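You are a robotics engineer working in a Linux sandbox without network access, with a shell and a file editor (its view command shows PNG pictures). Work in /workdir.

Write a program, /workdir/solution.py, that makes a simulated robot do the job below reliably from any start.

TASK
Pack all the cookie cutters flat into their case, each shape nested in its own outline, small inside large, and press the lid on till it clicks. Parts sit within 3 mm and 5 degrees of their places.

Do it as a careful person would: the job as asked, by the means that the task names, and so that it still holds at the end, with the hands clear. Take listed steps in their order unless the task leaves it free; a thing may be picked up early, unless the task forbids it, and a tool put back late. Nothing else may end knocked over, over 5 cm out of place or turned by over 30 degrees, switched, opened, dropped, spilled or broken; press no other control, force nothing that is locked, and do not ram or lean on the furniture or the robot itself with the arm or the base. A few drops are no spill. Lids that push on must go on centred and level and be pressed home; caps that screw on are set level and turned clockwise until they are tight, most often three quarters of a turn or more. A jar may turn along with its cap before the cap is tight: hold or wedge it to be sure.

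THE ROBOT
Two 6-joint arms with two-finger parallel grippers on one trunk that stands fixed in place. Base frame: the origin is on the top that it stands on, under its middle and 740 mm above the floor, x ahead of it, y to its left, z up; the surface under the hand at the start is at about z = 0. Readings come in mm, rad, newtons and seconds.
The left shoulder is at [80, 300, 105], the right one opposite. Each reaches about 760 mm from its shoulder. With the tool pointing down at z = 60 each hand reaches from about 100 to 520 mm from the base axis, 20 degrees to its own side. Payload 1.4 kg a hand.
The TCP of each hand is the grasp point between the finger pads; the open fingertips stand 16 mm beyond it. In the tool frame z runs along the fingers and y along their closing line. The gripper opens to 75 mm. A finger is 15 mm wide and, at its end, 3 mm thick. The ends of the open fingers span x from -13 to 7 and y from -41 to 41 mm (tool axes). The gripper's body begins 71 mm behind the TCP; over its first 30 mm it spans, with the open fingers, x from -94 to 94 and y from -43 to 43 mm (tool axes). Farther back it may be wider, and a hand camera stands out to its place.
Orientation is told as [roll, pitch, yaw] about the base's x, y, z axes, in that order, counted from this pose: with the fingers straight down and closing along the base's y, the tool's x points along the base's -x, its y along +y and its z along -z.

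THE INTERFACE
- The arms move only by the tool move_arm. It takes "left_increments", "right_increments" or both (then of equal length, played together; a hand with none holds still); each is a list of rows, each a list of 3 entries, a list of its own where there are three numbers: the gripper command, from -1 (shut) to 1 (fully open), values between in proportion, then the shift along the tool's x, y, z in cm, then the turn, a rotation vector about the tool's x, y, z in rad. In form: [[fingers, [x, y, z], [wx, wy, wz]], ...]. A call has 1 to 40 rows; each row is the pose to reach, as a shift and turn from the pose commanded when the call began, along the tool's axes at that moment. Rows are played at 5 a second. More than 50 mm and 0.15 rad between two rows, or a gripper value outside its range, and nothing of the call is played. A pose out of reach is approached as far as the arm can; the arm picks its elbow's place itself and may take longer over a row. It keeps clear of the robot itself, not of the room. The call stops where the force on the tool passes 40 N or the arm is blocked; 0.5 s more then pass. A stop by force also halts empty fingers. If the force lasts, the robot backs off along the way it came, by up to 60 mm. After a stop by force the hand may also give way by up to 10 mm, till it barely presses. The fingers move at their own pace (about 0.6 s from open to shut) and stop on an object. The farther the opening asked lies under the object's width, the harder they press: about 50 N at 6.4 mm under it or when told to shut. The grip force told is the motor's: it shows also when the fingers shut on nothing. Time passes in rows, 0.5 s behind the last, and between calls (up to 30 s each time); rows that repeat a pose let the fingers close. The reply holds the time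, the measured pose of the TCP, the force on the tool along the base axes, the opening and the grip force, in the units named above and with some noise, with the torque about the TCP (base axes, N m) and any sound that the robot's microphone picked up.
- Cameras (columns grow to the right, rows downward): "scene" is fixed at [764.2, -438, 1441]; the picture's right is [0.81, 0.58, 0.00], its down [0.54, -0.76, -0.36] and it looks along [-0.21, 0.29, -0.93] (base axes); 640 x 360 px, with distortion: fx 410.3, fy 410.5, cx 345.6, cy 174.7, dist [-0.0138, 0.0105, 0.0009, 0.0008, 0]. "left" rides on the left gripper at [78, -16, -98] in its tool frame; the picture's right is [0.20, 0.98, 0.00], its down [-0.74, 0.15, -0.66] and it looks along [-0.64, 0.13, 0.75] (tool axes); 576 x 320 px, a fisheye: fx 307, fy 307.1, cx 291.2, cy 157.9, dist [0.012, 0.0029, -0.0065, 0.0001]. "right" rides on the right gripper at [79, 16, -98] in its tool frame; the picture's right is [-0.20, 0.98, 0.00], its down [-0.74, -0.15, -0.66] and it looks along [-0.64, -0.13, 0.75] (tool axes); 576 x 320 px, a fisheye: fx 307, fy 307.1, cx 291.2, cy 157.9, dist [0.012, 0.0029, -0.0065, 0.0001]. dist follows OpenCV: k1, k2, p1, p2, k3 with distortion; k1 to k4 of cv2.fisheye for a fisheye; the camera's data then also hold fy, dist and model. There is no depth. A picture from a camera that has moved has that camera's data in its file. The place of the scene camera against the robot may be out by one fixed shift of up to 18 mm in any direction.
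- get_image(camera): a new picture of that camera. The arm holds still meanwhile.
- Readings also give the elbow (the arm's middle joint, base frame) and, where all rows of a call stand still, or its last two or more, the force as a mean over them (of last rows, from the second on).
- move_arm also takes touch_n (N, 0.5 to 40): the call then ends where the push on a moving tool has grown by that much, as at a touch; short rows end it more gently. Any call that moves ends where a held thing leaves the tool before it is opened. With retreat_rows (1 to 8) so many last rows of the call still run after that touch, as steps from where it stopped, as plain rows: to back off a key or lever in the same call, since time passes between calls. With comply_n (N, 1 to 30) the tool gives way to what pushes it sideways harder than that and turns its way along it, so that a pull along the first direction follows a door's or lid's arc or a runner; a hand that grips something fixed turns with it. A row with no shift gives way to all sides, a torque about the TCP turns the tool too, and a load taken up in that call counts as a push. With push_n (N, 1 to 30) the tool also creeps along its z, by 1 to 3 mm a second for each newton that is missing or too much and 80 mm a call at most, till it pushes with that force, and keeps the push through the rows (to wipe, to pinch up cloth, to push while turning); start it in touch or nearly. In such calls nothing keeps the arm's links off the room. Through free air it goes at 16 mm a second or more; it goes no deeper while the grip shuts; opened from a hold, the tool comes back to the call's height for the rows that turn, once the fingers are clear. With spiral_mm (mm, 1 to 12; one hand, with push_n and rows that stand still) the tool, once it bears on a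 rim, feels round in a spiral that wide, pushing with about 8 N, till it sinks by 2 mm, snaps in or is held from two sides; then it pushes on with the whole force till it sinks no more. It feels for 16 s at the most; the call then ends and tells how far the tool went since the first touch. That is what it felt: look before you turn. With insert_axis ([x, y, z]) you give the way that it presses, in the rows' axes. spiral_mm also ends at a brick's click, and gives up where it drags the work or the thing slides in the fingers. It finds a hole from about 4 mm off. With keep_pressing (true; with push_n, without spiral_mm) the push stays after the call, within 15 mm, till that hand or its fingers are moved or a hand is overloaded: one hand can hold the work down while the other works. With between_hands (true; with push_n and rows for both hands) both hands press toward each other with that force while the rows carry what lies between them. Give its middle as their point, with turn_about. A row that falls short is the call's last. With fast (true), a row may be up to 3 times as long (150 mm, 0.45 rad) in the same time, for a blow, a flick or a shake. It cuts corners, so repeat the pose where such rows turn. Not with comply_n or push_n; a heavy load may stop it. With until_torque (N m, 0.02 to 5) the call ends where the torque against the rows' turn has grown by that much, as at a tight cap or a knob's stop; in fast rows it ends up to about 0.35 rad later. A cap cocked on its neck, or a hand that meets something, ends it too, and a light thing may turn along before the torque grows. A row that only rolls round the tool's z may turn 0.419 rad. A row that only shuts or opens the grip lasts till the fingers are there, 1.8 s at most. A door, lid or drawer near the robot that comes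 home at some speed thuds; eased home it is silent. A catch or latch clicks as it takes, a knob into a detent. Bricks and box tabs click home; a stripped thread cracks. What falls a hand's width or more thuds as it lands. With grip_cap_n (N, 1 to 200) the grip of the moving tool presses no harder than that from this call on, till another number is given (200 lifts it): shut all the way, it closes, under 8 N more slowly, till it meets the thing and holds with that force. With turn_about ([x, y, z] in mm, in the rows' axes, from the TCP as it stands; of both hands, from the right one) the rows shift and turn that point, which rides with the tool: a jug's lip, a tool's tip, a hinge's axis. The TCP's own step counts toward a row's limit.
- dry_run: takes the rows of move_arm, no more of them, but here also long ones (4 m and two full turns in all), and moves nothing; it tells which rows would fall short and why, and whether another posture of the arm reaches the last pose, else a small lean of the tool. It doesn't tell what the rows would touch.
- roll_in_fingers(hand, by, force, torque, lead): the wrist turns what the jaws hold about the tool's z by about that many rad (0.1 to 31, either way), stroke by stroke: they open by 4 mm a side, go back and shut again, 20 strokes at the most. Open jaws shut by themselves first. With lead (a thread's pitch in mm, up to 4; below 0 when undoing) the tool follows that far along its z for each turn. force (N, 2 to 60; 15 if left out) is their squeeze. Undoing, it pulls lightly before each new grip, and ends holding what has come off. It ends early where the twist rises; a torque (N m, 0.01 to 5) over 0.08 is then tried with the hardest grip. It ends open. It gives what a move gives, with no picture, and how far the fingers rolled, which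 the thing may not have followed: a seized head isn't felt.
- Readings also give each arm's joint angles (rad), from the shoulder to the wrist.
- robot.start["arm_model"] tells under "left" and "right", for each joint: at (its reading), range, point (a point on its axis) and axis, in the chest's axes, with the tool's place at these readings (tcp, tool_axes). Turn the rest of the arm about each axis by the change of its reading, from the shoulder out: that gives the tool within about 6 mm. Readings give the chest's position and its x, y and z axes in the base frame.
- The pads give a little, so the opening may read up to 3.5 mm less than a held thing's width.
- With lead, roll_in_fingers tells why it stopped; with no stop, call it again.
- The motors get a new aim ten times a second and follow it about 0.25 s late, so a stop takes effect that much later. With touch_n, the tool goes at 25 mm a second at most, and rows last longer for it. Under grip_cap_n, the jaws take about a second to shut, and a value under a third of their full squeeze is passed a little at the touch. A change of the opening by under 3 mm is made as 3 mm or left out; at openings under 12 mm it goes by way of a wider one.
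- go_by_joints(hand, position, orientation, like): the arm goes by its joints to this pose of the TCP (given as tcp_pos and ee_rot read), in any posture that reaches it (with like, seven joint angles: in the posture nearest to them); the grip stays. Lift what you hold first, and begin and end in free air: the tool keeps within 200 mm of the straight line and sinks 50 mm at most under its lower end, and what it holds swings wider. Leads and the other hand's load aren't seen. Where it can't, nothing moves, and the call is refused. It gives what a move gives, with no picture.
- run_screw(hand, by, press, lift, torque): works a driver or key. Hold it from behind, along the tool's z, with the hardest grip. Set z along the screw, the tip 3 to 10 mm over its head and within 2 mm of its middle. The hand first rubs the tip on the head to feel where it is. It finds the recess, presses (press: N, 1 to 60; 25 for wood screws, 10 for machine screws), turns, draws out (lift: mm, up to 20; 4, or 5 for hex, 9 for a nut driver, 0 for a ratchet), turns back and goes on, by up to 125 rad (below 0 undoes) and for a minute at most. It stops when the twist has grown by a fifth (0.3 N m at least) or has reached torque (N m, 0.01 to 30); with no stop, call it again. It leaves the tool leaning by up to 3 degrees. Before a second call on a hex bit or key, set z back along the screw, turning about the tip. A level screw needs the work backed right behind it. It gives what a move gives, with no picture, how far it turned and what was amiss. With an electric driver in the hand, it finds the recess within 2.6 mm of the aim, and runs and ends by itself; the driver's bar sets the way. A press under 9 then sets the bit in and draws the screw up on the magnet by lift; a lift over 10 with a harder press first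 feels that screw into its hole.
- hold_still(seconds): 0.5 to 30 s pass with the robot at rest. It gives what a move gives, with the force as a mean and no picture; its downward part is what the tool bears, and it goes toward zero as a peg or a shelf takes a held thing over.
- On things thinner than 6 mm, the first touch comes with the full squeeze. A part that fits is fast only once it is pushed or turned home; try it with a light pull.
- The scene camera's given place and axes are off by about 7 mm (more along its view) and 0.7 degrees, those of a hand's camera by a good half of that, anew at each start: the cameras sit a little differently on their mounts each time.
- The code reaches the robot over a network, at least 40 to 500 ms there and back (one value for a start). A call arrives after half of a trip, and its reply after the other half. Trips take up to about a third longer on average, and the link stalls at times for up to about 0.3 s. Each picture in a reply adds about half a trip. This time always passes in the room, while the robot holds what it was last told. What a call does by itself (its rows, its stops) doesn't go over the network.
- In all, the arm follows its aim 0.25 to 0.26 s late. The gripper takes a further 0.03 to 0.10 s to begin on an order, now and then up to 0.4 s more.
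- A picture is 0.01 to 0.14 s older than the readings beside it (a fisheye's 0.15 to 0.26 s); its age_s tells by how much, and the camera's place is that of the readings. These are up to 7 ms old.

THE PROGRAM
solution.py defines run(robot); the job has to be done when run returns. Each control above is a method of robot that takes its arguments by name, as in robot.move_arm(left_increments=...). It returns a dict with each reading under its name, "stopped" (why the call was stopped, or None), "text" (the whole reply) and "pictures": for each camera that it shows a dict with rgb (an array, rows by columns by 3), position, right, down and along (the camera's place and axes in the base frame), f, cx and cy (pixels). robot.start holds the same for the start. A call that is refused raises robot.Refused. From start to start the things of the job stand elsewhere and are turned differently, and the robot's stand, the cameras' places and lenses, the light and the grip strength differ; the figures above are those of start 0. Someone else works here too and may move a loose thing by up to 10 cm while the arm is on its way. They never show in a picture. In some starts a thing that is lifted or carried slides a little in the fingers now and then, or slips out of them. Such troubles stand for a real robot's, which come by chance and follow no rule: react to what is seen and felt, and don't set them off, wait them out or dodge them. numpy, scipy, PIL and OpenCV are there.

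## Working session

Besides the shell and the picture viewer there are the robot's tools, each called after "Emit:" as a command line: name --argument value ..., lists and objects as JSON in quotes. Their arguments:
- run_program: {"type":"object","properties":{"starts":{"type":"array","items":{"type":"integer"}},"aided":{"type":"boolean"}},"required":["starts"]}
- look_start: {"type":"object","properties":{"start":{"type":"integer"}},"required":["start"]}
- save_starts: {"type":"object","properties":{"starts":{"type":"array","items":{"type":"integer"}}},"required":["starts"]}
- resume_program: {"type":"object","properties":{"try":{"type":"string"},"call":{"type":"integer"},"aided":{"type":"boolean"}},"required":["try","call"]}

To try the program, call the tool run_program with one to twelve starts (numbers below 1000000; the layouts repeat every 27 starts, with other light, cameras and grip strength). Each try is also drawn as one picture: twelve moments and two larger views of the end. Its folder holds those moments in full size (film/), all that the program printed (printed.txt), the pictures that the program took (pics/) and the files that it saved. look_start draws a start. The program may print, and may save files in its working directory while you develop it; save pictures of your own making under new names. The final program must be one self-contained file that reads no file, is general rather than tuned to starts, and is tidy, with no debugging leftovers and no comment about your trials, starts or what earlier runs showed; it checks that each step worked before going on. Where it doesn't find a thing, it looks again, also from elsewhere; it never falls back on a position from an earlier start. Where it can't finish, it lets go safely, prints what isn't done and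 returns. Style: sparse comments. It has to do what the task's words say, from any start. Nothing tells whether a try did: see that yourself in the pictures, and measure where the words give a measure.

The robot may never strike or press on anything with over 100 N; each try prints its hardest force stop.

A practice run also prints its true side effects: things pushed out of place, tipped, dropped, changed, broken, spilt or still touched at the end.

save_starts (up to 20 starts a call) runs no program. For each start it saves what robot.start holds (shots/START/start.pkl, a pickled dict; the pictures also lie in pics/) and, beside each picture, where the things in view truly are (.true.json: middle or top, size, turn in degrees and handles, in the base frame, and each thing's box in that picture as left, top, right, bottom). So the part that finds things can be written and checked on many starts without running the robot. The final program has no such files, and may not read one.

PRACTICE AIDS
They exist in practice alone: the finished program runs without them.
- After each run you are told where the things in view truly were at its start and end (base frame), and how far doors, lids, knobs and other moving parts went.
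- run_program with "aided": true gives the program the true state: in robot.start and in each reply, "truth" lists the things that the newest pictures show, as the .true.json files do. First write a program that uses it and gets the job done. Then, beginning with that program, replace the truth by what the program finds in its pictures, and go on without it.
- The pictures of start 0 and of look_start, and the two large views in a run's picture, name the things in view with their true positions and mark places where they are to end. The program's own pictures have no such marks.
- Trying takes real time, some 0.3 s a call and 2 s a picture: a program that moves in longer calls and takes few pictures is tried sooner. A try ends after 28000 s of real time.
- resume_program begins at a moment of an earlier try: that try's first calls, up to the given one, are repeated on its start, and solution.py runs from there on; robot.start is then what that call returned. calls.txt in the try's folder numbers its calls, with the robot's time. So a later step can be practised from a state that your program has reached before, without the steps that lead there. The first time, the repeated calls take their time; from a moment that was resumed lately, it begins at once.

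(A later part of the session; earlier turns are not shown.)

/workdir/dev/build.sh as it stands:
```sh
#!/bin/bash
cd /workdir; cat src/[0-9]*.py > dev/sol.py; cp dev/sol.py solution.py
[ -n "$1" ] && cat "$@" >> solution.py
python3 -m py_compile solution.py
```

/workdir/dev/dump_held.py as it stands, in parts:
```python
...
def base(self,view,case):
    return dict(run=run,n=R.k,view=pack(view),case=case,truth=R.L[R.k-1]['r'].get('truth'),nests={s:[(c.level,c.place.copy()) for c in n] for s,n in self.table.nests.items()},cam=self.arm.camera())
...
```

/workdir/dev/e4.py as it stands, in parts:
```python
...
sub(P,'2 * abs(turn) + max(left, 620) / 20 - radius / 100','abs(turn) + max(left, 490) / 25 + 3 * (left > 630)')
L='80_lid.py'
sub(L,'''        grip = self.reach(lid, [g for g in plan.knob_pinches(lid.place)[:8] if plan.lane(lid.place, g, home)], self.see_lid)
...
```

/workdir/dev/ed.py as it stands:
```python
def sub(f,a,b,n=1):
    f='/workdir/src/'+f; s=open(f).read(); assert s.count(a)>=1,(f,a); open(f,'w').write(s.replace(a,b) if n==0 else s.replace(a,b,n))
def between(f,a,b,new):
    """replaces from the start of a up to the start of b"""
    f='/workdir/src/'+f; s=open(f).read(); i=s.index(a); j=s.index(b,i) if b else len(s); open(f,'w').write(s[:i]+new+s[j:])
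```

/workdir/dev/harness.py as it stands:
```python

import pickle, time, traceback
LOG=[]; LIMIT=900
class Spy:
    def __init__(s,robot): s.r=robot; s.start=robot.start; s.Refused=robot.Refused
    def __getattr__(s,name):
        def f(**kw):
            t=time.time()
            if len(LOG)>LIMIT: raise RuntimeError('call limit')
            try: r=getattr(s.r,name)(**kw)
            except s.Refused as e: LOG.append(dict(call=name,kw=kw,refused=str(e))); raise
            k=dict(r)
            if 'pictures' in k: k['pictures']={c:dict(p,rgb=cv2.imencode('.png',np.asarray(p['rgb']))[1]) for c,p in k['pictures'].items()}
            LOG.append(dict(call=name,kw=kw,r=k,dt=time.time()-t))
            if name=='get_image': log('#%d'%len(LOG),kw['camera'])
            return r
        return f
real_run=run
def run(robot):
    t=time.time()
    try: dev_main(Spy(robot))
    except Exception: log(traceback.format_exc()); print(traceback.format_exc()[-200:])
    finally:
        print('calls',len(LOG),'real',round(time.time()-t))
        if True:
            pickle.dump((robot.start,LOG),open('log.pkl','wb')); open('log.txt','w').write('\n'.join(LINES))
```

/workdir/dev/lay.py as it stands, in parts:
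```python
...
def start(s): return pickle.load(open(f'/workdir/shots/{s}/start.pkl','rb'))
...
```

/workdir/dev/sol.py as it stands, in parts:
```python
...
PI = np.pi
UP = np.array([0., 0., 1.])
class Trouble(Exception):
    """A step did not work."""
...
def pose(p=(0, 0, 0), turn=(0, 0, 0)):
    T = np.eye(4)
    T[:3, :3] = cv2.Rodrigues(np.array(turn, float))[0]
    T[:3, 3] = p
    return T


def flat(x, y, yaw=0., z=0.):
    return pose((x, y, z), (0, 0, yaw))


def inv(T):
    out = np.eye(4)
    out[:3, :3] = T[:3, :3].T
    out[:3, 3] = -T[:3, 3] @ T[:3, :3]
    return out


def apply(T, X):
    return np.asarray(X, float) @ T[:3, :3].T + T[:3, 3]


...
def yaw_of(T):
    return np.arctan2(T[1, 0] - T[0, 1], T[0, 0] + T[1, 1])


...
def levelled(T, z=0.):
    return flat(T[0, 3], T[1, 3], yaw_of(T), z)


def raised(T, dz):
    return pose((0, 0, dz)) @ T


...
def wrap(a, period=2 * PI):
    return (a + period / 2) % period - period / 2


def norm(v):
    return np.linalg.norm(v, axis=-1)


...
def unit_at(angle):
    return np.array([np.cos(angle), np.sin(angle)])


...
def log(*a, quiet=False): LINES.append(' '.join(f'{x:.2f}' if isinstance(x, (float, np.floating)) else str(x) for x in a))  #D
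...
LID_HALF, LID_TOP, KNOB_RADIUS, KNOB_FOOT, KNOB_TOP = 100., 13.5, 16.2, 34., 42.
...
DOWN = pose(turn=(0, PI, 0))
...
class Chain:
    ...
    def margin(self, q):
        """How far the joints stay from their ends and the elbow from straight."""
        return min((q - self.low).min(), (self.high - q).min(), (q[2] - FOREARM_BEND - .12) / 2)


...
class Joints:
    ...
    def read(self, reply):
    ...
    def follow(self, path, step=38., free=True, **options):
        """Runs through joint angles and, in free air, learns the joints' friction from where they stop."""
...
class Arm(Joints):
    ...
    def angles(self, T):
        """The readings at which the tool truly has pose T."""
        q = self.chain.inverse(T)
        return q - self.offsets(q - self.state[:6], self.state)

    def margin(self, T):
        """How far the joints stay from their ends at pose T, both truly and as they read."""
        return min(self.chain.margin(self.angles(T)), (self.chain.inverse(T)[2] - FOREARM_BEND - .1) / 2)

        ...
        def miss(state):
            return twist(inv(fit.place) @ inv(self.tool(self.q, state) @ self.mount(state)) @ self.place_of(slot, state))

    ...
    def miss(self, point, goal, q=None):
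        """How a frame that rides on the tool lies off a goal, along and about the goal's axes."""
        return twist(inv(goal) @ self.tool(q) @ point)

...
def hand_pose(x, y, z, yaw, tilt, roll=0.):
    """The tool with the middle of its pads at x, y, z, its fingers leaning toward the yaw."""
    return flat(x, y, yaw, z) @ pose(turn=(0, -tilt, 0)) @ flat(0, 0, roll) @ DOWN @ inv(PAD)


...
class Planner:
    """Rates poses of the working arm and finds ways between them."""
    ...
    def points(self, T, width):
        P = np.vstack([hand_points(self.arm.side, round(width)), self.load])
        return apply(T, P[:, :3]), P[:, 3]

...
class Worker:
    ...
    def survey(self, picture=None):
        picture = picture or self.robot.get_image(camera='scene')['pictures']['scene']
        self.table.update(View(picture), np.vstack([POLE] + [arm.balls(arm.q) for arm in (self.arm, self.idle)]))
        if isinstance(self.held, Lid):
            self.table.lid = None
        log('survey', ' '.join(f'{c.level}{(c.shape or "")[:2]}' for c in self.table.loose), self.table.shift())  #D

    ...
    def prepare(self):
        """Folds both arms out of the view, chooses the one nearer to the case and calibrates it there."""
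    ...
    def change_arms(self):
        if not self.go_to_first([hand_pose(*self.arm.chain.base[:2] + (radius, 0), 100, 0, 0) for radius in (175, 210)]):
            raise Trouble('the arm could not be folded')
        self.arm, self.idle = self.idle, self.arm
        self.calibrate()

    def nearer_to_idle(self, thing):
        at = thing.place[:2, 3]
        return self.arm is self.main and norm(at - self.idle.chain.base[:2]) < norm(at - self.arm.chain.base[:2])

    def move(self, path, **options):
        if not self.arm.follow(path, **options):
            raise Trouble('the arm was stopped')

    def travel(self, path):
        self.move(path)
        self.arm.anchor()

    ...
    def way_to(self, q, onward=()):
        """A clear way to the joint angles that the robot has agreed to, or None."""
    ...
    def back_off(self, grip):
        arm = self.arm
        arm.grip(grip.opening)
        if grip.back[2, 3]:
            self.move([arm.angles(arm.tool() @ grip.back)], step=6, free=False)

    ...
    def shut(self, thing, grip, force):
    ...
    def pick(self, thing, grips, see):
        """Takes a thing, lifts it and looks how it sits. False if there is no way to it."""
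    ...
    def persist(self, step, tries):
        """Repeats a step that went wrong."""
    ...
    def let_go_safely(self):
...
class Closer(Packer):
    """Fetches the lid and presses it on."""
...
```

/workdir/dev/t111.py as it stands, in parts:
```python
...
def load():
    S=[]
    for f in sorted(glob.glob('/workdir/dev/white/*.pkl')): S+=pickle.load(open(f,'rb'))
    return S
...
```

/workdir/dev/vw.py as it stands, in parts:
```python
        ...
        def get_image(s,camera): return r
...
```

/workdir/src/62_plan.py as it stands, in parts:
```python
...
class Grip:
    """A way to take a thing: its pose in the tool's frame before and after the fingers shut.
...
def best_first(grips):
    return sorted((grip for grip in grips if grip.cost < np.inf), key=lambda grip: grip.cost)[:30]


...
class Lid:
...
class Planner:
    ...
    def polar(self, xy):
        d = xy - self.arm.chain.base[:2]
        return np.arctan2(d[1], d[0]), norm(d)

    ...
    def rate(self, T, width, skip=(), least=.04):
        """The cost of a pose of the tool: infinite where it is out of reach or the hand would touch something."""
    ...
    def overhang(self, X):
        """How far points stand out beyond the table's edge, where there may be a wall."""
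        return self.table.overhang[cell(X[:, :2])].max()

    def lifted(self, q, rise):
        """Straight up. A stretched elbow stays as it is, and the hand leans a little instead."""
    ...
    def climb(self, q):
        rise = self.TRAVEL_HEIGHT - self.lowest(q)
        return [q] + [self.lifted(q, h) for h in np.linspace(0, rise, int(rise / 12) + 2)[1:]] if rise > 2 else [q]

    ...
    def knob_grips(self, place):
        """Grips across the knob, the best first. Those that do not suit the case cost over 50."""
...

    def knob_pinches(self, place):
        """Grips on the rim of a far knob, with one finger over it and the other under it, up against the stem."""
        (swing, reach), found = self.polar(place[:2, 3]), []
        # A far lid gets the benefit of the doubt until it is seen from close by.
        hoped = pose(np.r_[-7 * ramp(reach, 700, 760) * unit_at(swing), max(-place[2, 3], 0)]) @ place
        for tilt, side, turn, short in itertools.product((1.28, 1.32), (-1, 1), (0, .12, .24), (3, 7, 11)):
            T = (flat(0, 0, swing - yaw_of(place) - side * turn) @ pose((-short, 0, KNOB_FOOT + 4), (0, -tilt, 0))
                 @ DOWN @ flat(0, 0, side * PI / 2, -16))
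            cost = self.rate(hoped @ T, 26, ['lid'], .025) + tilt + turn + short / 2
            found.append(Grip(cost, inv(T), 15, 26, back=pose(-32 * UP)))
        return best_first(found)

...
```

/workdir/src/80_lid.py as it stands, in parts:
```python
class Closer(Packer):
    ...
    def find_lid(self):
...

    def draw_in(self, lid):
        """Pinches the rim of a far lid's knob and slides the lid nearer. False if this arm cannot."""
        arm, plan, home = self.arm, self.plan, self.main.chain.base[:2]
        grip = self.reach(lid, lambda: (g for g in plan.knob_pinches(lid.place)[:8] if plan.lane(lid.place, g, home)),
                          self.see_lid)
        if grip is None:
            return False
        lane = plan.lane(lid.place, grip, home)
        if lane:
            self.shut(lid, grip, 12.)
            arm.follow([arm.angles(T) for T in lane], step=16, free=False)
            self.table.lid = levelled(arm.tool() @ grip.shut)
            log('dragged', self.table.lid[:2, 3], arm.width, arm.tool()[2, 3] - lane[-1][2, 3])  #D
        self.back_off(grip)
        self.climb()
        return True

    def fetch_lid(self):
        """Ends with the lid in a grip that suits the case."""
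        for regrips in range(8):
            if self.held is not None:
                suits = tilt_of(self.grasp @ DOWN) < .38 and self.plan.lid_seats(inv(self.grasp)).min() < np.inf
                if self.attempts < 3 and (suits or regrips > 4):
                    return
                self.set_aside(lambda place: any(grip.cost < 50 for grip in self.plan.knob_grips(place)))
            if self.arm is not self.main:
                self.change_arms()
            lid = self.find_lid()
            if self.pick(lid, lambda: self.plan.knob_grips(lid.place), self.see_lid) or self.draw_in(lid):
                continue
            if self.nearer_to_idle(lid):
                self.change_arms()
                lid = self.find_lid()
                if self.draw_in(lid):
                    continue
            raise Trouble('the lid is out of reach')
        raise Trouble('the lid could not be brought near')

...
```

```bash
cd /workdir; rm -rf src_bak_060; cp -r src src_bak_060; cd dev; cat > e140.py <<'E'
from ed import *
P='/workdir/src/62_plan.py'; L='/workdir/src/80_lid.py'
s=open(P).read()
s=s[:s.index('    def knob_pinches')]+'''    def knob_pinches(self, place, tilts):
        """Grips on the rim of a far knob, with one finger over it and the other under it, up against the stem."""
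        swing, found = self.polar(place[:2, 3])[0] - yaw_of(place), []
        for tilt, side, turn, short in itertools.product(tilts, (-1, 1), (0, .12), (3, 6)):
            T = (flat(0, 0, swing - side * turn) @ pose((-short, 0, KNOB_FOOT + 4), (0, -tilt, 0))
                 @ DOWN @ flat(0, 0, side * PI / 2, -16))
            cost = self.rate(raised(place, max(-place[2, 3], 0) + 3) @ T, 26, ['lid'], .025) + 9 * tilt + turn + short
            found.append(Grip(cost, inv(T), 15, 26, back=pose(-32 * UP)))
        return best_first(found)

    def slide_room(self, places):
        """The room that the lid keeps as it slides through these places; 0 if it nears a thing or the table's edge."""
        swept = [apply(T, np.c_[Lid.outline, np.zeros(len(Lid.outline))]) for T in places]
        first, room = (self.table.room(X, ['lid', 'table']).min() for X in (swept[0], np.vstack(swept)))
        clear = room > min(first - 2, 14) and self.overhang(np.vstack(swept)) < self.overhang(swept[0]) + 5
        return max(room, 5) * clear

    def lane(self, place, grip, home):
        """Poses of the tool that slide the pinched lid toward home, or None."""
        base, (swing, reach), found = self.arm.chain.base[:2], self.polar(place[:2, 3]), []
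        for turn, radius, power in itertools.product(np.arange(-15, 16) * .06, np.arange(reach - 30, 450, -25), (.7, 2)):
            places = [flat(*base + (reach + s ** power * (radius - reach)) * unit_at(swing + s * turn), yaw_of(place) + s * turn)
                      for s in np.linspace(0, 1, 15)]
            room, left = self.slide_room(places), norm(places[-1][:2, 3] - home)
            if room and left < norm(place[:2, 3] - home) - 20:
                found.append((60 / room + abs(turn) + power + max(left, 490) / 25 + 3 * (left > 630), places[1:]))
        for _, places in sorted(found, key=lambda f: f[0]):
            poses = [raised(T, 3) @ inv(grip.shut) for T in places]
            if all(self.rate(T, grip.width, ['lid'], 0) < np.inf for T in poses):
                return poses
        return None

    def strokes(self, place):
        """Pushes beside the lid's corners: the places that it goes through, and the spot that is pushed, facing inward."""
        for face, end, slant in itertools.product(range(4), (-1, 1), (-.25, .25)):
            spot, places = flat(0, 0, face * PI / 2) @ flat(-LID_HALF, 78 * end), [place]
            (x, y), way = spot[:2, 3], 10 * unit_at(face * PI / 2 + slant)
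            step = flat(*way, (x * way[1] - y * way[0]) / 125 ** 2)
            while len(places) < 11 and self.polar((places[-1] @ spot)[:2, 3])[1] < 752:
                if len(places) > 2:
                    yield places, spot
                places = places + [places[-1] @ step]

    def lid_pushes(self, place):
        """Poses of the tool for the pushes by which a far lid waddles nearer, planned one push ahead; the best first."""
        def reach(places):
            return self.polar(places[-1][:2, 3])[1]

        def tool(spot, clear):
            swing = self.polar(spot[:2, 3])[0]
            across = np.sin(yaw_of(spot) - swing)
            x, y, _ = apply(spot, (-6 * abs(across) - clear, 0, 0))
            return flat(x, y, swing, 4) @ pose(turn=(0, -1.03, 0)) @ DOWN @ flat(0, 0, np.copysign(PI / 2, across), -16)

        found = [(min([reach(places)] + [(reach(places) + 3 * reach(more)) / 4 for more, _ in self.strokes(places[-1])]), places, spot)
                 for places, spot in self.strokes(place) if self.slide_room(places)]
        for end, places, spot in sorted(found, key=lambda f: f[0]):
            poses = [tool(place @ spot, 16)] + [tool(T @ spot, 0) for T in places]
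            if end < reach([place]) - 3 and all(self.rate(raised(T, 3), 0, ['lid'] * (k > 0), .03) < np.inf for k, T in enumerate(poses)):
                yield poses, places[-1]


'''
open(P,'w').write(s)
between(L,'    def draw_in(self, lid):','    def fetch_lid(self):','''    def drag(self, lid, tilts):
        """Pinches the rim of a far lid's knob and slides the lid nearer. False if this arm cannot."""
        arm, plan, home = self.arm, self.plan, self.main.chain.base[:2]
        grip = self.reach(lid, lambda: (g for g in plan.knob_pinches(lid.place, tilts)[:6] if plan.lane(lid.place, g, home)),
                          self.see_lid)
        if grip is None:
            return False
        lane = plan.lane(lid.place, grip, home)
        if lane:
            self.shut(lid, grip, 20. if tilts[0] < 1.2 else 10.)
            arm.follow([arm.angles(T) for T in lane], step=16, free=False)
            self.table.lid = levelled(arm.tool() @ grip.shut) if arm.width > 8 else lid.place
            log('dragged', self.table.lid[:2, 3], arm.width, arm.tool()[2, 3] - lane[-1][2, 3])  #D
        self.back_off(grip)
        self.climb()
        return True

    def push(self, lid):
        """Pushes a far lid from the side with the shut fingers. False if that gains nothing."""
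        arm = self.arm
        for poses, place in itertools.islice(self.plan.lid_pushes(levelled(lid.place)), 6):
            stroke = [arm.angles(T) for T in poses]
            path = self.way_to(self.plan.lifted(stroke[0], 30), stroke)
            if path:
                arm.opening = 0
                self.travel(path)
                self.move([self.plan.lifted(stroke[0], rise) for rise in (20, 10, 0)], step=12, free=False)
                log('push from', arm.miss(np.eye(4), poses[0])[:3], apply(arm.tool(), (0, 0, 16)), 'lid', lid.place[:2, 3], yaw_of(lid.place), self.plan.polar(lid.place[:2, 3])[1])  #D
                self.table.lid = place
                self.move(stroke[1:], step=8, free=False)
                log('push to', arm.miss(np.eye(4), poses[-1])[:3], apply(arm.tool(), (0, 0, 16)), 'lid', place[:2, 3], yaw_of(place), self.plan.polar(place[:2, 3])[1])  #D
                self.move([arm.angles(pose(-8 * poses[-1][:3, 0] * [1, 1, 0]) @ arm.tool())], step=8, free=False)
                self.climb()
                return True
        return False

    def draw_in(self, lid):
        """Pinches and pushes a far lid by turns, till it has come nearer. False if this arm can do neither."""
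        home = self.main.chain.base[:2]
        goal = min(norm(lid.place[:2, 3] - home) - 60, 720)
        for turn in range(10):
            if not (turn % 2 == 0 and self.drag(lid, [1.1]) or self.push(lid) or self.drag(lid, [1.1]) or self.drag(lid, [1.22, 1.32])):
                return turn > 0
            lid = self.find_lid()
            if norm(lid.place[:2, 3] - home) < goal:
                break
        return True

''')
between(L,"            if self.pick(lid, lambda: self.plan.knob_grips(lid.place), self.see_lid) or self.draw_in(lid):","        raise Trouble('the lid could not be brought near')","""            if self.pick(lid, lambda: self.plan.knob_grips(lid.place), self.see_lid):
                continue
            if self.nearer_to_idle(lid) and self.plan.polar(lid.place[:2, 3])[1] > 760:
                self.change_arms()
                lid = self.find_lid()
            if not self.draw_in(lid):
                raise Trouble('the lid is out of reach')
""")
E
cat ed.py; PYTHONPATH=. python3 e140.py; sed -n '/def draw_in/,/def sight_case/p' ../src/80_lid.py; ./build.sh; ls; cat thaw.py freeze.py | head -60
```

```text
def sub(f,a,b,n=1):
    f='/workdir/src/'+f; s=open(f).read(); assert s.count(a)>=1,(f,a); open(f,'w').write(s.replace(a,b) if n==0 else s.replace(a,b,n))
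def between(f,a,b,new):
    """replaces from the start of a up to the start of b"""
    f='/workdir/src/'+f; s=open(f).read(); i=s.index(a); j=s.index(b,i) if b else len(s); open(f,'w').write(s[:i]+new+s[j:])
    def draw_in(self, lid):
        """Pinches the rim of a far lid's knob and slides the lid nearer. False if this arm cannot."""
        arm, plan, home = self.arm, self.plan, self.main.chain.base[:2]
        grip = self.reach(lid, lambda: (g for g in plan.knob_pinches(lid.place)[:8] if plan.lane(lid.place, g, home)),
                          self.see_lid)
        if grip is None:
            return False
        lane = plan.lane(lid.place, grip, home)
        if lane:
            self.shut(lid, grip, 12.)
            arm.follow([arm.angles(T) for T in lane], step=16, free=False)
            self.table.lid = levelled(arm.tool() @ grip.shut)
            log('dragged', self.table.lid[:2, 3], arm.width, arm.tool()[2, 3] - lane[-1][2, 3])  #D
        self.back_off(grip)
        self.climb()
        return True

    def fetch_lid(self):
        """Ends with the lid in a grip that suits the case."""
        for regrips in range(8):
            if self.held is not None:
                suits = tilt_of(self.grasp @ DOWN) < .38 and self.plan.lid_seats(inv(self.grasp)).min() < np.inf
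                if self.attempts < 3 and (suits or regrips > 4):
                    return
                self.set_aside(lambda place: any(grip.cost < 50 for grip in self.plan.knob_grips(place)))
            if self.arm is not self.main:
                self.change_arms()
            lid = self.find_lid()
            if self.pick(lid, lambda: self.plan.knob_grips(lid.place), self.see_lid) or self.draw_in(lid):
                continue
            if self.nearer_to_idle(lid):
                self.change_arms()
                lid = self.find_lid()
                if self.draw_in(lid):
                    continue
            raise Trouble('the lid is out of reach')
        raise Trouble('the lid could not be brought near')

    def sight_case(self, seat):
__pycache__
a.png
aim.py
b.png
build.sh
bundle.py
c.png
cal_case.py
cal_cut.py
calls.py
case_points.pkl
cont.py
cont2.py
dump_held.py
dump_white.py
e1.py
e10.py
e140.py
e2.py
e3.py
e4.py
e5.py
e6.py
e7.py
e8.py
e9.py
ed.py
evalset.py
final_052.py
fit0.py
fit1.py
freeze.py
frozen
harness.py
held
job223.pkl
jolt.py
lay.py
ld.py
lean105.pkl
lg.sh
lib0.py
lying.pkl
m1.py
m2.py
m3.py
m4.py
m5.py
m6.py
m7.py
m9.py
mkset.py
mont.py
o.png
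ov.py
p20.py
p21.py
p8.py
p9.py
pics.py
probe_base.py
replay.py
rp.py
scenes.pkl
score.py
seq.py
series.py
sheet.py
shorts.py
showlog.py
sol.py
stops.py
strip.py
t10.py
t100.py
t101.py
t102.py
t103.py
t104.py
t105.py
t106.py
t107.py
t108.py
t109.py
t11.py
t110.py
t111.py
t112.py
t113.py
t114.py
t115.py
t116.py
t12.py
t120.py
t121.py
t122.py
t123.py
t124.py
t13.py
t130.py
t131.py
t132.py
t133.py
t14.py
t15.py
t16.py
t17.py
t18.py
t19.py
t2.py
t20.py
t21.py
t22.py
t23.py
t24.py
t25.py
t26.py
t27.py
t28.py
t29.py
t3.py
t30.py
t31.py
t32.py
t33.py
t4.py
t40.py
t41.py
t42.py
t43.py
t44.py
t45.py
t5.py
t50.py
t51.py
t52.py
t53.py
t54.py
t55.py
t56.py
t57.py
t58.py
t59.py
t6.py
t60.py
t61.py
t62.py
t63.py
t7.py
t70.py
t8.py
t80.py
t81.py
t82.py
t83.py
t84.py
t9.py
t90.py
t91.py
t92.py
t93.py
t94.py
t95.py
t96.py
t97.py
t98.py
t99.py
t_kin.py
t_plan.py
t_top.py
t_vis.py
thaw.py
tilts.py
tip.py
tl.py
tr.py
tv.py
vis0.py
vw.py
white
x.py
zoom.py
LIMIT=1600
def thaw(robot):
    import base64,zlib,io
    class U(pickle.Unpickler):
        def find_class(s,mod,name): return globals()[name] if mod=='m' else super().find_class(mod,name)
    job=U(io.BytesIO(zlib.decompress(base64.b64decode(FROZEN)))).load(); job.robot=job.arm.robot=job.idle.robot=robot
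    return job
def truth(job,*names): return {t['name']:np.r_[t['centre'],t['yaw'],t['tilt']] for t in job.arm.reply.get('truth',[]) if any(n in t['name'] for n in names)}
"""freeze.py RUN N: program state after call N -> dev/frozen.py (for resume_program with dev/thaw.py)"""
from rp import *
import base64,zlib,os
run,n=sys.argv[1],int(sys.argv[2]); m,job,views=state(run,n); sys.modules['m']=m
job.robot=None
for a in (job.arm,job.idle): a.robot=None; a.reply={k:v for k,v in a.reply.items() if k!='pictures'}
job.table.top=None
os.makedirs('frozen',exist_ok=True)
open(f'frozen/{run}_{n}.py','w').write('FROZEN=%r\n'%base64.b64encode(zlib.compress(pickle.dumps(job))))
print(m.LINES[-3:])Traceback (most recent call last):
  File "/workdir/dev/e140.py", line 68, in <module>
    between(L,'    def draw_in(self, lid):','    def fetch_lid(self):','''    def drag(self, lid, tilts):
    ~~~~~~~^^^^^^^^^^^^^^^^^^^^^^^^^^^^^^^^^^^^^^^^^^^^^^^^^^^^^^^^^^^^^^^^^^^^^^^^^^^^^^^^^^^^^^^^^^^^^^
            """Pinches the rim of a far lid's knob and slides the lid nearer. False if this arm cannot."""
            ^^^^^^^^^^^^^^^^^^^^^^^^^^^^^^^^^^^^^^^^^^^^^^^^^^^^^^^^^^^^^^^^^^^^^^^^^^^^^^^^^^^^^^^^^^^^^^
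    ...<45 lines>...
    
    
    ''')
    ^^^^
  File "/workdir/dev/ed.py", line 5, in between
    f='/workdir/src/'+f; s=open(f).read(); i=s.index(a); j=s.index(b,i) if b else len(s); open(f,'w').write(s[:i]+new+s[j:])
                           ~~~~^^^
FileNotFoundError: [Errno 2] No such file or directory: '/workdir/src//workdir/src/80_lid.py'
```

```bash
cd /workdir/dev; python3 - <<'E'
s=open('e140.py').read()
s=s.replace("L='/workdir/src/80_lid.py'","L='80_lid.py'")
i=s.index('between(L,"            if self.pick(lid')
s=s[:i]+'''between(L,"            if self.pick(lid, lambda: self.plan.knob_grips(lid.place), self.see_lid) or self.draw_in(lid):","            raise Trouble('the lid is out of reach')","""            if self.pick(lid, lambda: self.plan.knob_grips(lid.place), self.see_lid):
                continue
            leave = self.nearer_to_idle(lid) and self.plan.polar(lid.place[:2, 3])[1] > 800 + 40 * (self.setbacks % 2)
            if not leave and self.draw_in(lid):
                continue
            if self.nearer_to_idle(lid):
                self.change_arms()
                if self.draw_in(self.find_lid()):
                    continue
""")
'''
open('e140.py','w').write(s)
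E
PYTHONPATH=. python3 e140.py; ./build.sh; cat rp.py | head -50
```

```text
import sys,pickle,numpy as np,cv2
from replay import *
def state(run,n,path=None):
    m=module(path or f'/workdir/runs/{run}/solution.py'); R=Replay(run,n); keep=[]
    init=m.Worker.__init__
    def spy(self,robot): keep.append(self); init(self,robot)
    m.Worker.__init__=spy
    look=m.Arm.look; views=[]
    def l(self,**kw):
        v=look(self,**kw); v.cam=self.camera(); v.n=R.k; views.append(v); del views[:-6]; return v
    m.Arm.look=l
    try: m.dev_main(R)
    except R.End: pass
    return m,keep[0],views
def dump(run,n,name,path=None):
    import dill
```

```bash
cd /workdir/dev; cat > t141.py <<'E'
import pickle,time,sys
from sol import *
import sol
class Fake:
    def __init__(s,n): s.start=pickle.load(open(f'/workdir/shots/{n}/start.pkl','rb'))
job=Closer(Fake(0)); job.survey(job.robot.start['pictures']['scene'])
job.arm,job.idle=job.idle,job.arm; job.main=job.arm
job.idle.q=job.idle.angles(hand_pose(235,300,100,0,0))
plan=job.plan=Planner(job.arm,job.idle,job.table); t=job.table
t.case=flat(458,-198,-PI/4); t.loose=[]
for dist in (775,790,810,830):
  for yaw in np.arange(6)*PI/12:
    sw=.24; place=flat(*job.arm.chain.base[:2]+dist*unit_at(sw),sw+yaw); out=[]; t0=time.time()
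    for k in range(8):
        t.lid=place
        if plan.knob_pinches(place,[1.1]): out.append('pinch'); break
        p=next(plan.lid_pushes(place),None)
        if p is None: out.append('none'); break
        place=p[1]; out.append(f'{len(p[0])-2}0>{plan.polar(place[:2,3])[1]:.0f}/{np.degrees(wrap(yaw_of(place)-plan.polar(place[:2,3])[0],PI/2)):.0f}')
    print(dist,round(np.degrees(yaw)),*out,f'{time.time()-t0:.1f}s')
T=p[0][1] if p else None
print(T)
E
python3 t141.py
```

```text
775 0 30>770/-13 40>756/4 pinch 0.2s
775 15 50>758/-7 pinch 0.1s
775 30 none 0.0s
775 45 none 0.0s
775 60 none 0.0s
775 75 40>760/2 pinch 0.1s
790 0 40>785/-18 none 0.1s
790 15 none 0.1s
790 30 none 0.0s
790 45 none 0.0s
790 60 none 0.0s
790 75 none 0.1s
810 0 40>805/-18 none 0.0s
810 15 none 0.0s
810 30 none 0.0s
810 45 none 0.0s
810 60 none 0.0s
810 75 none 0.0s
830 0 none 0.0s
830 15 none 0.0s
830 30 none 0.0s
830 45 none 0.0s
830 60 none 0.0s
830 75 none 0.0s
None
```

```bash
cd /workdir/dev; cat > t142.py <<'E'
exec(open('t141.py').read().split('for dist in')[0])
for dist,yaw in ((790,15),(775,45),(775,30),(810,0)):
    sw=.24; place=flat(*job.arm.chain.base[:2]+dist*unit_at(sw),sw+np.radians(yaw)); t.lid=place
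    r=lambda P:plan.polar(P[-1][:2,3])[1]
    F=[(min([r(P)]+[(r(P)+3*r(m))/4 for m,_ in plan.strokes(P[-1])]),r(P),len(P),plan.slide_room(P),plan.polar((place@s)[:2,3])[1]) for P,s in plan.strokes(place)]
    print(dist,yaw,len(F),np.round(sorted(F)[:4]).tolist())
for tilt in (.9,1.03,1.08,1.12):
  for z in (4,7):
    print(tilt,z,[(d,s,round(plan.rate(flat(*job.arm.chain.base[:2]+d*unit_at(.24),.24,z+3)@pose(turn=(0,-tilt,0))@DOWN@flat(0,0,s*PI/2,-16),0,['lid'],.03),1)) for d in (650,730,745,752,760) for s in (1,)])
E
python3 t142.py
```

```text
790 15 42 [[752.0, 771.0, 9.0, 95.0, 750.0], [756.0, 771.0, 8.0, 95.0, 750.0], [761.0, 772.0, 7.0, 95.0, 750.0], [765.0, 773.0, 6.0, 95.0, 750.0]]
775 45 32 [[786.0, 786.0, 3.0, 84.0, 649.0], [786.0, 786.0, 3.0, 92.0, 649.0], [792.0, 792.0, 4.0, 92.0, 649.0], [792.0, 792.0, 4.0, 82.0, 649.0]]
775 30 31 [[781.0, 781.0, 3.0, 99.0, 659.0], [785.0, 785.0, 4.0, 92.0, 659.0], [789.0, 789.0, 3.0, 113.0, 659.0], [790.0, 790.0, 3.0, 113.0, 650.0]]
810 0 38 [[805.0, 805.0, 5.0, 112.0, 739.0], [805.0, 805.0, 5.0, 122.0, 739.0], [805.0, 805.0, 4.0, 112.0, 739.0], [805.0, 805.0, 4.0, 124.0, 739.0]]
0.9 4 [(650, 1, np.float64(0.6)), (730, 1, inf), (745, 1, inf), (752, 1, inf), (760, 1, inf)]
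0.9 7 [(650, 1, np.float64(0.3)), (730, 1, inf), (745, 1, inf), (752, 1, inf), (760, 1, inf)]
1.03 4 [(650, 1, inf), (730, 1, np.float64(0.8)), (745, 1, np.float64(2.6)), (752, 1, inf), (760, 1, inf)]
1.03 7 [(650, 1, inf), (730, 1, np.float64(0.5)), (745, 1, np.float64(2.3)), (752, 1, inf), (760, 1, inf)]
1.08 4 [(650, 1, inf), (730, 1, inf), (745, 1, np.float64(1.4)), (752, 1, np.float64(2.6)), (760, 1, inf)]
1.08 7 [(650, 1, inf), (730, 1, inf), (745, 1, np.float64(1.0)), (752, 1, np.float64(2.3)), (760, 1, inf)]
1.12 4 [(650, 1, inf), (730, 1, inf), (745, 1, np.float64(1.9)), (752, 1, np.float64(2.6)), (760, 1, np.float64(4.6))]
1.12 7 [(650, 1, inf), (730, 1, inf), (745, 1, np.float64(0.7)), (752, 1, np.float64(1.4)), (760, 1, np.float64(3.5))]
```

```bash
cd /workdir/dev; cat > e141.py <<'E'
from ed import *
between('62_plan.py','    def strokes(self, place):',None,'''    def strokes(self, place):
        """Pushes beside the lid's corners: the places that it goes through, and the spot that is pushed, facing inward."""
        for face, end, slant in itertools.product(range(4), (-1, 1), (-.27, .27)):
            spot, places = flat(0, 0, face * PI / 2) @ flat(-LID_HALF, 86 * end), [place]
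            (x, y), way = spot[:2, 3], 10 * unit_at(face * PI / 2 + slant)
            step = flat(*way, (x * way[1] - y * way[0]) / 125 ** 2)
            for _ in range(9):
                places = places + [places[-1] @ step]
                yield places, spot

    def lid_pushes(self, place):
        """Poses of the tool that make a far lid waddle nearer, with a side facing the arm; the best first."""
        def cost(place):
            swing, reach = self.polar(place[:2, 3])
            return reach + 60 * max(abs(wrap(yaw_of(place) - swing, PI / 2)) - .24, 0)

        def tool(spot, clear):
            swing, reach = self.polar(spot[:2, 3])
            across, tilt = np.sin(yaw_of(spot) - swing), np.interp(reach, (550, 650, 750), (.5, .8, 1.12))
            x, y, _ = apply(spot, (-6 * abs(across) - clear, 0, 0))
            return flat(x, y, swing, 5) @ pose(turn=(0, -tilt, 0)) @ DOWN @ flat(0, 0, np.copysign(PI / 2, across), -16)

        for places, spot in sorted(self.strokes(place), key=lambda stroke: cost(stroke[0][-1])):
            if cost(places[-1]) < cost(place) - 3 and self.slide_room(places):
                poses = [tool(place @ spot, 16)] + [tool(T @ spot, 0) for T in places]
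                if all(self.rate(raised(T, 3), 0, ['lid'] * (k > 0), .03) < np.inf for k, T in enumerate(poses)):
                    yield poses, places[-1]


''')
E
PYTHONPATH=. python3 e141.py; ./build.sh; sed -i 's/for k in range(8):/for k in range(14):/' t141.py; python3 t141.py
```

```text
775 0 30>770/-14 pinch 0.0s
775 15 60>756/-13 pinch 0.0s
775 30 none 0.0s
775 45 none 0.0s
775 60 none 0.0s
775 75 60>756/13 pinch 0.0s
790 0 30>785/-14 60>767/14 pinch 0.1s
790 15 60>771/-13 50>755/10 pinch 0.1s
790 30 none 0.0s
790 45 none 0.0s
790 60 none 0.0s
790 75 60>771/13 50>755/-10 pinch 0.1s
810 0 30>805/-14 none 0.1s
810 15 none 0.0s
810 30 none 0.0s
810 45 none 0.0s
810 60 none 0.0s
810 75 none 0.0s
830 0 30>825/14 none 0.1s
830 15 none 0.0s
830 30 none 0.0s
830 45 none 0.0s
830 60 none 0.0s
830 75 none 0.0s
None
```

```bash
cd /workdir/dev; cat > e142.py <<'E'
from ed import *
between('62_plan.py','        def tool(spot, clear):','        for places, spot in sorted','''        def tool(spot, clear):
            swing, reach = self.polar(spot[:2, 3])
            side, tilt = np.sign(np.sin(yaw_of(spot) - swing)), np.interp(reach, (550, 650, 750), (.5, .8, 1.12))
            return (flat(*spot[:2, 3], swing, 5) @ pose((0, -side * (6 + clear), 0), (0, -tilt, 0))
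                    @ DOWN @ flat(0, 0, side * PI / 2, -16))

''')
E
PYTHONPATH=. python3 e142.py; ./build.sh; cat > t142.py <<'E'
exec(open('t141.py').read().split('for dist in')[0])
def cost(place):
    swing, reach = plan.polar(place[:2, 3])
    return reach + 60 * max(abs(wrap(yaw_of(place) - swing, PI / 2)) - .24, 0)
for dist,yaw in ((775,45),(775,30),):
    sw=.24; place=flat(*job.arm.chain.base[:2]+dist*unit_at(sw),sw+np.radians(yaw)); t.lid=place
    print(cost(place),[(round(cost(P[-1])),round(plan.polar(P[-1][:2,3])[1]),len(P),round(plan.polar((place@s)[:2,3])[1])) for P,s in sorted(plan.strokes(place),key=lambda k:cost(k[0][-1])) if plan.polar((place@s)[:2,3])[1]<760][:8])
E
python3 t142.py; python3 t141.py
```

```text
807.723889803847 [(808, 780, 2, 644), (808, 780, 2, 644), (809, 786, 3, 644), (809, 786, 3, 644), (810, 792, 4, 644), (810, 792, 4, 644), (812, 799, 5, 644), (812, 799, 5, 644)]
792.0159265358981 [(794, 782, 2, 646), (797, 790, 3, 646), (799, 785, 2, 646), (800, 778, 2, 652), (801, 798, 4, 646), (801, 782, 2, 742), (802, 782, 2, 652), (806, 785, 2, 742)]
775 0 30>770/-14 pinch 0.0s
775 15 60>756/-13 pinch 0.0s
775 30 none 0.0s
775 45 none 0.0s
775 60 none 0.0s
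775 75 60>756/13 pinch 0.0s
790 0 30>785/-14 60>767/14 pinch 0.1s
790 15 60>771/-13 50>755/10 pinch 0.1s
790 30 none 0.0s
790 45 none 0.0s
790 60 none 0.0s
790 75 60>771/13 50>755/-10 pinch 0.1s
810 0 30>805/-14 60>787/14 60>769/-14 pinch 0.1s
810 15 none 0.0s
810 30 none 0.0s
810 45 none 0.0s
810 60 none 0.0s
810 75 none 0.0s
830 0 30>825/14 none 0.1s
830 15 none 0.0s
830 30 none 0.0s
830 45 none 0.0s
830 60 none 0.0s
830 75 none 0.0s
None
```

```bash
cd /workdir/dev; cat > t143.py <<'E'
import json,glob,numpy as np
from sol import *
for s in range(27):
    T={}
    for f in glob.glob(f'/workdir/shots/{s}/**/*.true.json',recursive=True):
        d=json.load(open(f)); d=d if isinstance(d,list) else d.get('things',d)
        for t in d: T[t['name']]=t
    l=T.get('cutter case lid')
    if not l: continue
    o=[]
    for y in (-300,300):
        d=np.array(l['centre'][:2])-[60,y]; o.append((int(norm(d)),round(np.degrees(wrap(np.radians(l['yaw'])-np.arctan2(d[1],d[0]),PI/2)))))
    if min(o)[0]>720: print(s,l['centre'],l['yaw'],o)
E
python3 t143.py
```

```text
0 [805.0, -118.0, 21.0] 120.0 [(766, 16), (854, -31)]
3 [807.0, -121.0, 21.0] 89.0 [(768, -14), (857, 28)]
6 [793.0, 60.0, 21.0] 30.0 [(816, 4), (771, -42)]
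7 [779.0, -188.0, 21.0] -32.0 [(727, -41), (868, 2)]
9 [789.0, -202.0, 21.0] -37.0 [(735, -45), (885, -2)]
10 [791.0, -276.0, 21.0] 71.0 [(731, -21), (930, 19)]
11 [781.0, -172.0, 21.0] -168.0 [(732, 2), (861, -45)]
12 [798.0, -156.0, 21.0] 43.0 [(751, 32), (867, -15)]
16 [761.0, -124.0, 21.0] -64.0 [(722, 12), (819, -33)]
26 [809.0, -181.0, 21.0] 135.0 [(758, 36), (890, -12)]
```

```bash
cd /workdir/dev; cat > e143.py <<'E'
from ed import *
between('62_plan.py','        """Poses of the tool that make a far lid waddle','        def tool(spot, clear):','''        """Poses of the tool that make a far lid waddle toward this arm or into the other's reach; the best first."""
        def cost(place):
            return min(self.polar(place[:2, 3])[1], max(norm(place[:2, 3] - self.idle.chain.base[:2]), 735) + 10)

''')
between('80_lid.py',"            if self.pick(lid, lambda: self.plan.knob_grips(lid.place), self.see_lid):","            if self.nearer_to_idle(lid):\n","""            if self.pick(lid, lambda: self.plan.knob_grips(lid.place), self.see_lid) or self.draw_in(lid):
                continue
""")
E
PYTHONPATH=. python3 e143.py; ./build.sh; python3 t141.py | head -24; cat > t144.py <<'E'
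exec(open('t141.py').read().split('for dist in')[0].replace('Fake(0)','Fake(6)'))
t.case=flat(517,-80,0)
for x in (793,810,820):
    place=flat(x,60,np.radians(30)); out=[]
    for k in range(5):
        t.lid=place; p=next(plan.lid_pushes(place),None)
        if p is None: break
        place=p[1]; out.append((len(p[0])-2,place[:2,3].round().tolist(),round(norm(place[:2,3]-[60,300]))))
    print(out)
E
python3 t144.py; cat > m10.py <<'E'
LIMIT=330
def dev_main(robot):
    P=Closer(robot)
    P.prepare(); P.table.loose=[]
    fl=P.find_lid
    def find():
        lid=fl(); t=[t for t in P.robot.get_image(camera='scene').get('truth',[]) if 'lid' in t['name']]
        log('LIDAT',P.arm.side,lid.place[:2,3],P.plan.polar(lid.place[:2,3])[1],np.degrees(wrap(yaw_of(lid.place)-P.plan.polar(lid.place[:2,3])[0],PI/2)),[(x['centre'],x['yaw']) for x in t]); return lid
    P.find_lid=find
    P.persist(P.fetch_lid,5); P.let_go_safely()
E
```

```text
775 0 40>769/-19 pinch 0.0s
775 15 70>756/-18 pinch 0.0s
775 30 none 0.0s
775 45 none 0.0s
775 60 none 0.0s
775 75 70>756/18 pinch 0.0s
790 0 40>784/-19 80>761/19 pinch 0.1s
790 15 70>771/-18 80>748/20 pinch 0.1s
790 30 none 0.0s
790 45 none 0.0s
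790 60 none 0.0s
790 75 70>771/18 80>748/-20 pinch 0.1s
810 0 40>804/-19 none 0.1s
810 15 none 0.0s
810 30 none 0.0s
810 45 none 0.0s
810 60 none 0.0s
810 75 none 0.0s
830 0 40>824/19 none 0.1s
830 15 none 0.0s
830 30 none 0.0s
830 45 none 0.0s
830 60 none 0.0s
830 75 none 0.0s
[]
[]
[]
```

```bash
cd /workdir/dev; cat > e144.py <<'E'
from ed import *
sub('62_plan.py','''            return min(self.polar(place[:2, 3])[1], max(norm(place[:2, 3] - self.idle.chain.base[:2]), 735) + 10)
''','''            swing, reach = self.polar(place[:2, 3])
            askew = max(abs(wrap(yaw_of(place) - swing, PI / 2)) - .22, 0)
            return min(reach + 30 * askew, max(norm(place[:2, 3] - self.idle.chain.base[:2]), 735) + 10)
''')
E
PYTHONPATH=. python3 e144.py; ./build.sh; python3 t141.py | grep -v " none 0.0s$"; cat > t145.py <<'E'
exec(open('t141.py').read().split('for dist in')[0].replace('Fake(0)','Fake(6)'))
t.case=flat(517,-80,0)
place=flat(793,60,np.radians(30)); t.lid=place
c=lambda P:norm(P[-1][:2,3]-[60,300])
for P,s in sorted(plan.strokes(place),key=lambda k:c(k[0])):
    if plan.polar((place@s)[:2,3])[1]<765 and c(P)<765: print(round(c(P)),len(P),[round(plan.polar((T@s)[:2,3])[1]) for T in P],plan.slide_room(P),[round(plan.overhang(apply(T,np.c_[Lid.outline,np.zeros(32)]))) for T in P])
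E
python3 t145.py
```

```text
775 0 30>770/-14 pinch 0.0s
775 15 60>756/-13 pinch 0.0s
775 75 60>756/13 pinch 0.0s
790 0 30>785/-14 60>767/14 pinch 0.1s
790 15 60>771/-13 50>755/10 pinch 0.1s
790 75 60>771/13 50>755/-10 pinch 0.1s
810 0 30>805/-14 60>787/14 60>769/-14 pinch 0.1s
830 0 30>825/14 none 0.1s
None
709 10 [745, 733, 721, 712, 703, 697, 692, 688, 687, 687] 32.83155179567109 [0, 0, 0, 0, 0, 0, 0, 0, 0, 0]
713 9 [745, 733, 721, 712, 703, 697, 692, 688, 687] 35.58156328912381 [0, 0, 0, 0, 0, 0, 0, 0, 0]
718 8 [745, 733, 721, 712, 703, 697, 692, 688] 44.738196671971224 [0, 0, 0, 0, 0, 0, 0, 0]
724 7 [745, 733, 721, 712, 703, 697, 692] 51.534233359249725 [0, 0, 0, 0, 0, 0, 0]
731 6 [745, 733, 721, 712, 703, 697] 55.95292167328435 [0, 0, 0, 0, 0, 0]
738 5 [745, 733, 721, 712, 703] 58.00631678407868 [0, 0, 0, 0, 0]
739 10 [745, 742, 739, 737, 735, 735, 735, 735, 737, 739] 59.351905283832906 [0, 0, 0, 0, 0, 0, 0, 0, 0, 0]
741 9 [745, 742, 739, 737, 735, 735, 735, 735, 737] 59.351905283832906 [0, 0, 0, 0, 0, 0, 0, 0, 0]
743 8 [745, 742, 739, 737, 735, 735, 735, 735] 59.351905283832906 [0, 0, 0, 0, 0, 0, 0, 0]
746 7 [745, 742, 739, 737, 735, 735, 735] 59.351905283832906 [0, 0, 0, 0, 0, 0, 0]
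746 4 [745, 733, 721, 712] 59.351905283832906 [0, 0, 0, 0]
749 6 [745, 742, 739, 737, 735, 735] 59.351905283832906 [0, 0, 0, 0, 0, 0]
752 5 [745, 742, 739, 737, 735] 59.351905283832906 [0, 0, 0, 0, 0]
754 3 [745, 733, 721] 59.351905283832906 [0, 0, 0]
756 4 [745, 742, 739, 737] 59.351905283832906 [0, 0, 0, 0]
761 3 [745, 742, 739] 59.351905283832906 [0, 0, 0]
762 2 [745, 733] 59.351905283832906 [0, 0]
```

View /workdir/shots/6/pics/000_scene.png

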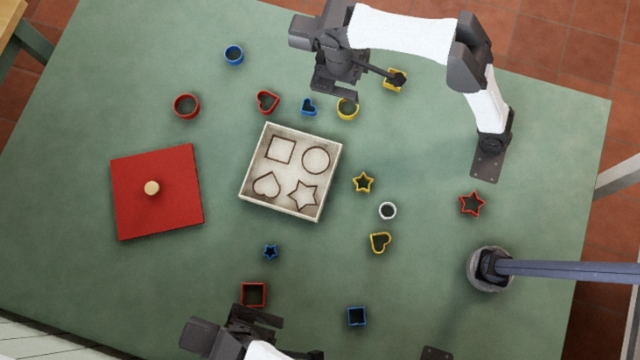

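```bash
cd /workdir/dev; cat > t145.py <<'E'
exec(open('t141.py').read().split('for dist in')[0].replace('Fake(0)','Fake(6)'))
t.case=flat(517,-80,0)
def tool(spot, clear):
    swing, reach = plan.polar(spot[:2, 3])
    side, tilt = np.sign(np.sin(yaw_of(spot) - swing)), np.interp(reach, (550, 650, 750), (.5, .8, 1.12))
    return (flat(*spot[:2, 3], swing, 5) @ pose((0, -side * (6 + clear), 0), (0, -tilt, 0)) @ DOWN @ flat(0, 0, side * PI / 2, -16))
for x in (793,810):
  place=flat(x,60,np.radians(30)); t.lid=place
  c=lambda P:norm(P[-1][:2,3]-[60,300])
  for P,s in sorted(plan.strokes(place),key=lambda k:c(k[0])):
    if plan.polar((place@s)[:2,3])[1]<765 and c(P)<765 and len(P)==10:
        for k,T in enumerate([tool(place@s,16)]+[tool(T@s,0) for T in P]):
            T=raised(T,3); X,w=plan.points(T,0); r=t.room(X,['lid']*(k>0))-w
            print(k,round(job.arm.margin(T),3),round(r.min(),1),apply(inv(T),X[r.argmin()]).round(),X[r.argmin()].round())
E
python3 t145.py
```

```text
0 0.191 2.7 [-94. -43. -71.] [ 712. -210.    9.]
1 0.204 2.4 [ -44.    0. -130.] [ 660. -157.   74.]
2 0.253 -0.8 [ -44.   -0. -130.] [ 648. -150.   79.]
3 0.289 0.3 [  15.  -43. -101.] [619. -84.  32.]
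4 0.317 -5.3 [  -3.  -43. -101.] [612. -92.  35.]
5 0.337 -2.4 [ 15. -43. -71.] [616. -56.  22.]
6 0.352 -6.9 [ -3. -43. -71.] [612. -62.  24.]
7 0.362 -5.4 [ 10. -25. -64.] [610. -31.  36.]
8 0.369 -5.4 [  8. -21. -50.] [613. -13.  31.]
9 0.372 -6.4 [ -6. -21. -50.] [610. -11.  31.]
10 0.371 -6.2 [-76. -43. -71.] [612. -72.  27.]
0 0.191 2.7 [-94. -43. -71.] [ 712. -210.    9.]
1 0.204 2.4 [ -44.    0. -130.] [ 660. -157.   74.]
2 0.219 -2.6 [ -44.    0. -130.] [ 655. -148.   75.]
3 0.23 -3.4 [ -44.    0. -130.] [ 650. -139.   76.]
4 0.238 -2.5 [ -44.    0. -130.] [ 646. -130.   77.]
5 0.243 -1.9 [ -44.    0. -130.] [ 642. -120.   78.]
6 0.246 -1.6 [ -44.   -0. -130.] [ 638. -110.   78.]
7 0.246 -3.4 [  15.  -43. -101.] [615. -44.  26.]
8 0.244 -7.4 [  15.  -43. -101.] [611. -34.  26.]
9 0.239 -4.0 [  15.  -43. -101.] [608. -24.  26.]
10 0.231 -5.9 [  -3.  -43. -101.] [613. -30.  25.]
0 0.023 1.2 [-76. -43. -71.] [ 723. -192.    7.]
1 0.055 1.2 [-76. -43. -71.] [ 718. -177.    7.]
2 0.187 1.6 [-94. -43. -71.] [ 709. -186.    8.]
3 0.236 -2.8 [ -44.    0. -130.] [ 650. -141.   77.]
4 0.271 1.3 [ -44.    0. -130.] [ 639. -131.   81.]
5 0.296 -5.2 [  15.  -43. -101.] [609. -65.  32.]
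6 0.315 -5.5 [ -21.  -43. -101.] [612. -88.  35.]
7 0.328 -5.6 [ 15. -43. -71.] [609. -32.  20.]
8 0.336 -3.7 [ -3. -43. -71.] [607. -36.  22.]
9 0.34 -3.8 [ 10. -25. -64.] [607.  -4.  33.]
10 0.34 -5.7 [-40. -43. -71.] [609. -40.  22.]
0 0.023 1.2 [-76. -43. -71.] [ 723. -192.    7.]
1 0.055 1.2 [-76. -43. -71.] [ 718. -177.    7.]
2 0.105 1.2 [-76. -43. -71.] [ 712. -167.    7.]
3 0.136 1.2 [-76. -43. -71.] [ 707. -158.    7.]
4 0.157 1.2 [-76. -43. -71.] [ 703. -148.    7.]
5 0.17 -2.4 [ -44.    0. -130.] [ 655. -120.   72.]
6 0.177 -6.3 [ -44.    0. -130.] [ 651. -110.   72.]
7 0.179 -8.0 [ -44.    0. -130.] [ 648. -100.   72.]
8 0.174 -8.0 [ -44.   -0. -130.] [645. -90.  72.]
9 0.164 -8.0 [ -44.   -0. -130.] [642. -80.  72.]
10 0.147 -8.0 [ -44.    0. -130.] [640. -69.  72.]
```

```bash
cd /workdir/dev; cat > t146.py <<'E'
exec(open('t141.py').read().split('for dist in')[0].replace('Fake(0)','Fake(6)'))
for d in (500,550,600,650,675,700,720,740,750,758):
    ok=[round(tl,2) for tl in np.arange(0,1.2,.02) if job.arm.margin(flat(*job.arm.chain.base[:2]+d*unit_at(.2),.2,8)@pose(turn=(0,-tl,0))@DOWN@flat(0,0,PI/2,-16))>.1]
    print(d,ok[:1],ok[-1:])
E
python3 t146.py
```

```text
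500 [np.float64(0.02)] [np.float64(1.18)]
550 [np.float64(0.2)] [np.float64(1.18)]
600 [np.float64(0.38)] [np.float64(1.18)]
650 [np.float64(0.58)] [np.float64(1.18)]
675 [np.float64(0.68)] [np.float64(1.18)]
700 [np.float64(0.78)] [np.float64(1.18)]
720 [np.float64(0.88)] [np.float64(1.18)]
740 [np.float64(1.0)] [np.float64(1.18)]
750 [np.float64(1.06)] [np.float64(1.18)]
758 [np.float64(1.12)] [np.float64(1.18)]
```

```bash
cd /workdir/dev; sed -i 's/np.interp(reach, (550, 650, 750), (.5, .8, 1.12))/np.interp(reach, (500, 700, 758), (.05, .8, 1.12))/' ../src/62_plan.py t145.py; ./build.sh; python3 t144.py; python3 t145.py | tail -22 | cut -c1-60; python3 t141.py | grep -v " none 0.0s$"
```

```text
[(4, [768.0, 91.0], 738)]
[]
[]
0 0.023 1.2 [-76. -43. -71.] [ 723. -192.    7.]
1 0.055 1.2 [-76. -43. -71.] [ 718. -177.    7.]
2 0.133 3.0 [-1. -3. 16.] [770. -67.   5.]
3 0.154 3.0 [-7. -3. 16.] [757. -63.   6.]
4 0.163 3.1 [ 6. -3. 16.] [738. -40.   6.]
5 0.165 3.2 [-7. -3. 16.] [729. -40.   6.]
6 0.163 3.3 [-1. -3. 16.] [713. -21.   6.]
7 0.159 -6.5 [ 15. -43. -71.] [612. -31.  34.]
8 0.155 -4.7 [ -3. -43. -71.] [610. -35.  36.]
9 0.153 -3.8 [-21. -43. -71.] [610. -37.  37.]
10 0.153 -3.9 [-40. -43. -71.] [612. -38.  37.]
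0 0.023 1.2 [-76. -43. -71.] [ 723. -192.    7.]
1 0.055 1.2 [-76. -43. -71.] [ 718. -177.    7.]
2 0.103 1.3 [-21. -43. -71.] [ 695. -116.    7.]
3 0.114 2.9 [-76. -43. -71.] [ 707. -158.    9.]
4 0.121 2.9 [-7. -3. 16.] [769. -50.   5.]
5 0.126 -0.1 [ -44.    0. -130.] [ 658. -119.   77.]
6 0.128 -2.5 [ -44.    0. -130.] [ 654. -109.   77.]
7 0.129 -2.4 [ -44.    0. -130.] [650. -99.  77.]
8 0.127 -2.8 [ -44.    0. -130.] [647. -89.  77.]
9 0.123 -3.6 [ -44.    0. -130.] [644. -79.  76.]
10 0.117 -5.0 [ -44.    0. -130.] [641. -68.  75.]
775 0 30>770/-14 pinch 0.0s
775 15 60>756/-13 pinch 0.0s
775 75 60>756/13 pinch 0.0s
790 0 30>785/-14 60>767/14 pinch 0.1s
790 15 60>771/-13 50>755/10 pinch 0.1s
790 75 60>771/13 50>755/-10 pinch 0.1s
810 0 30>805/-14 60>787/14 60>769/-14 pinch 0.1s
830 0 30>825/14 none 0.1s
None
```

```bash
cd /workdir/dev; sed -i "s/\['lid'\] \* (k > 0), .03)/['lid'] * (k > 0), .015)/" ../src/62_plan.py; ./build.sh; python3 t144.py; cd ..; dev/build.sh dev/harness.py dev/m10.py
```

```text
[(4, [768.0, 91.0], 738)]
[(5, [780.0, 100.0], 747), (5, [778.0, 149.0], 733)]
[(6, [785.0, 109.0], 750), (7, [782.0, 178.0], 733)]
```

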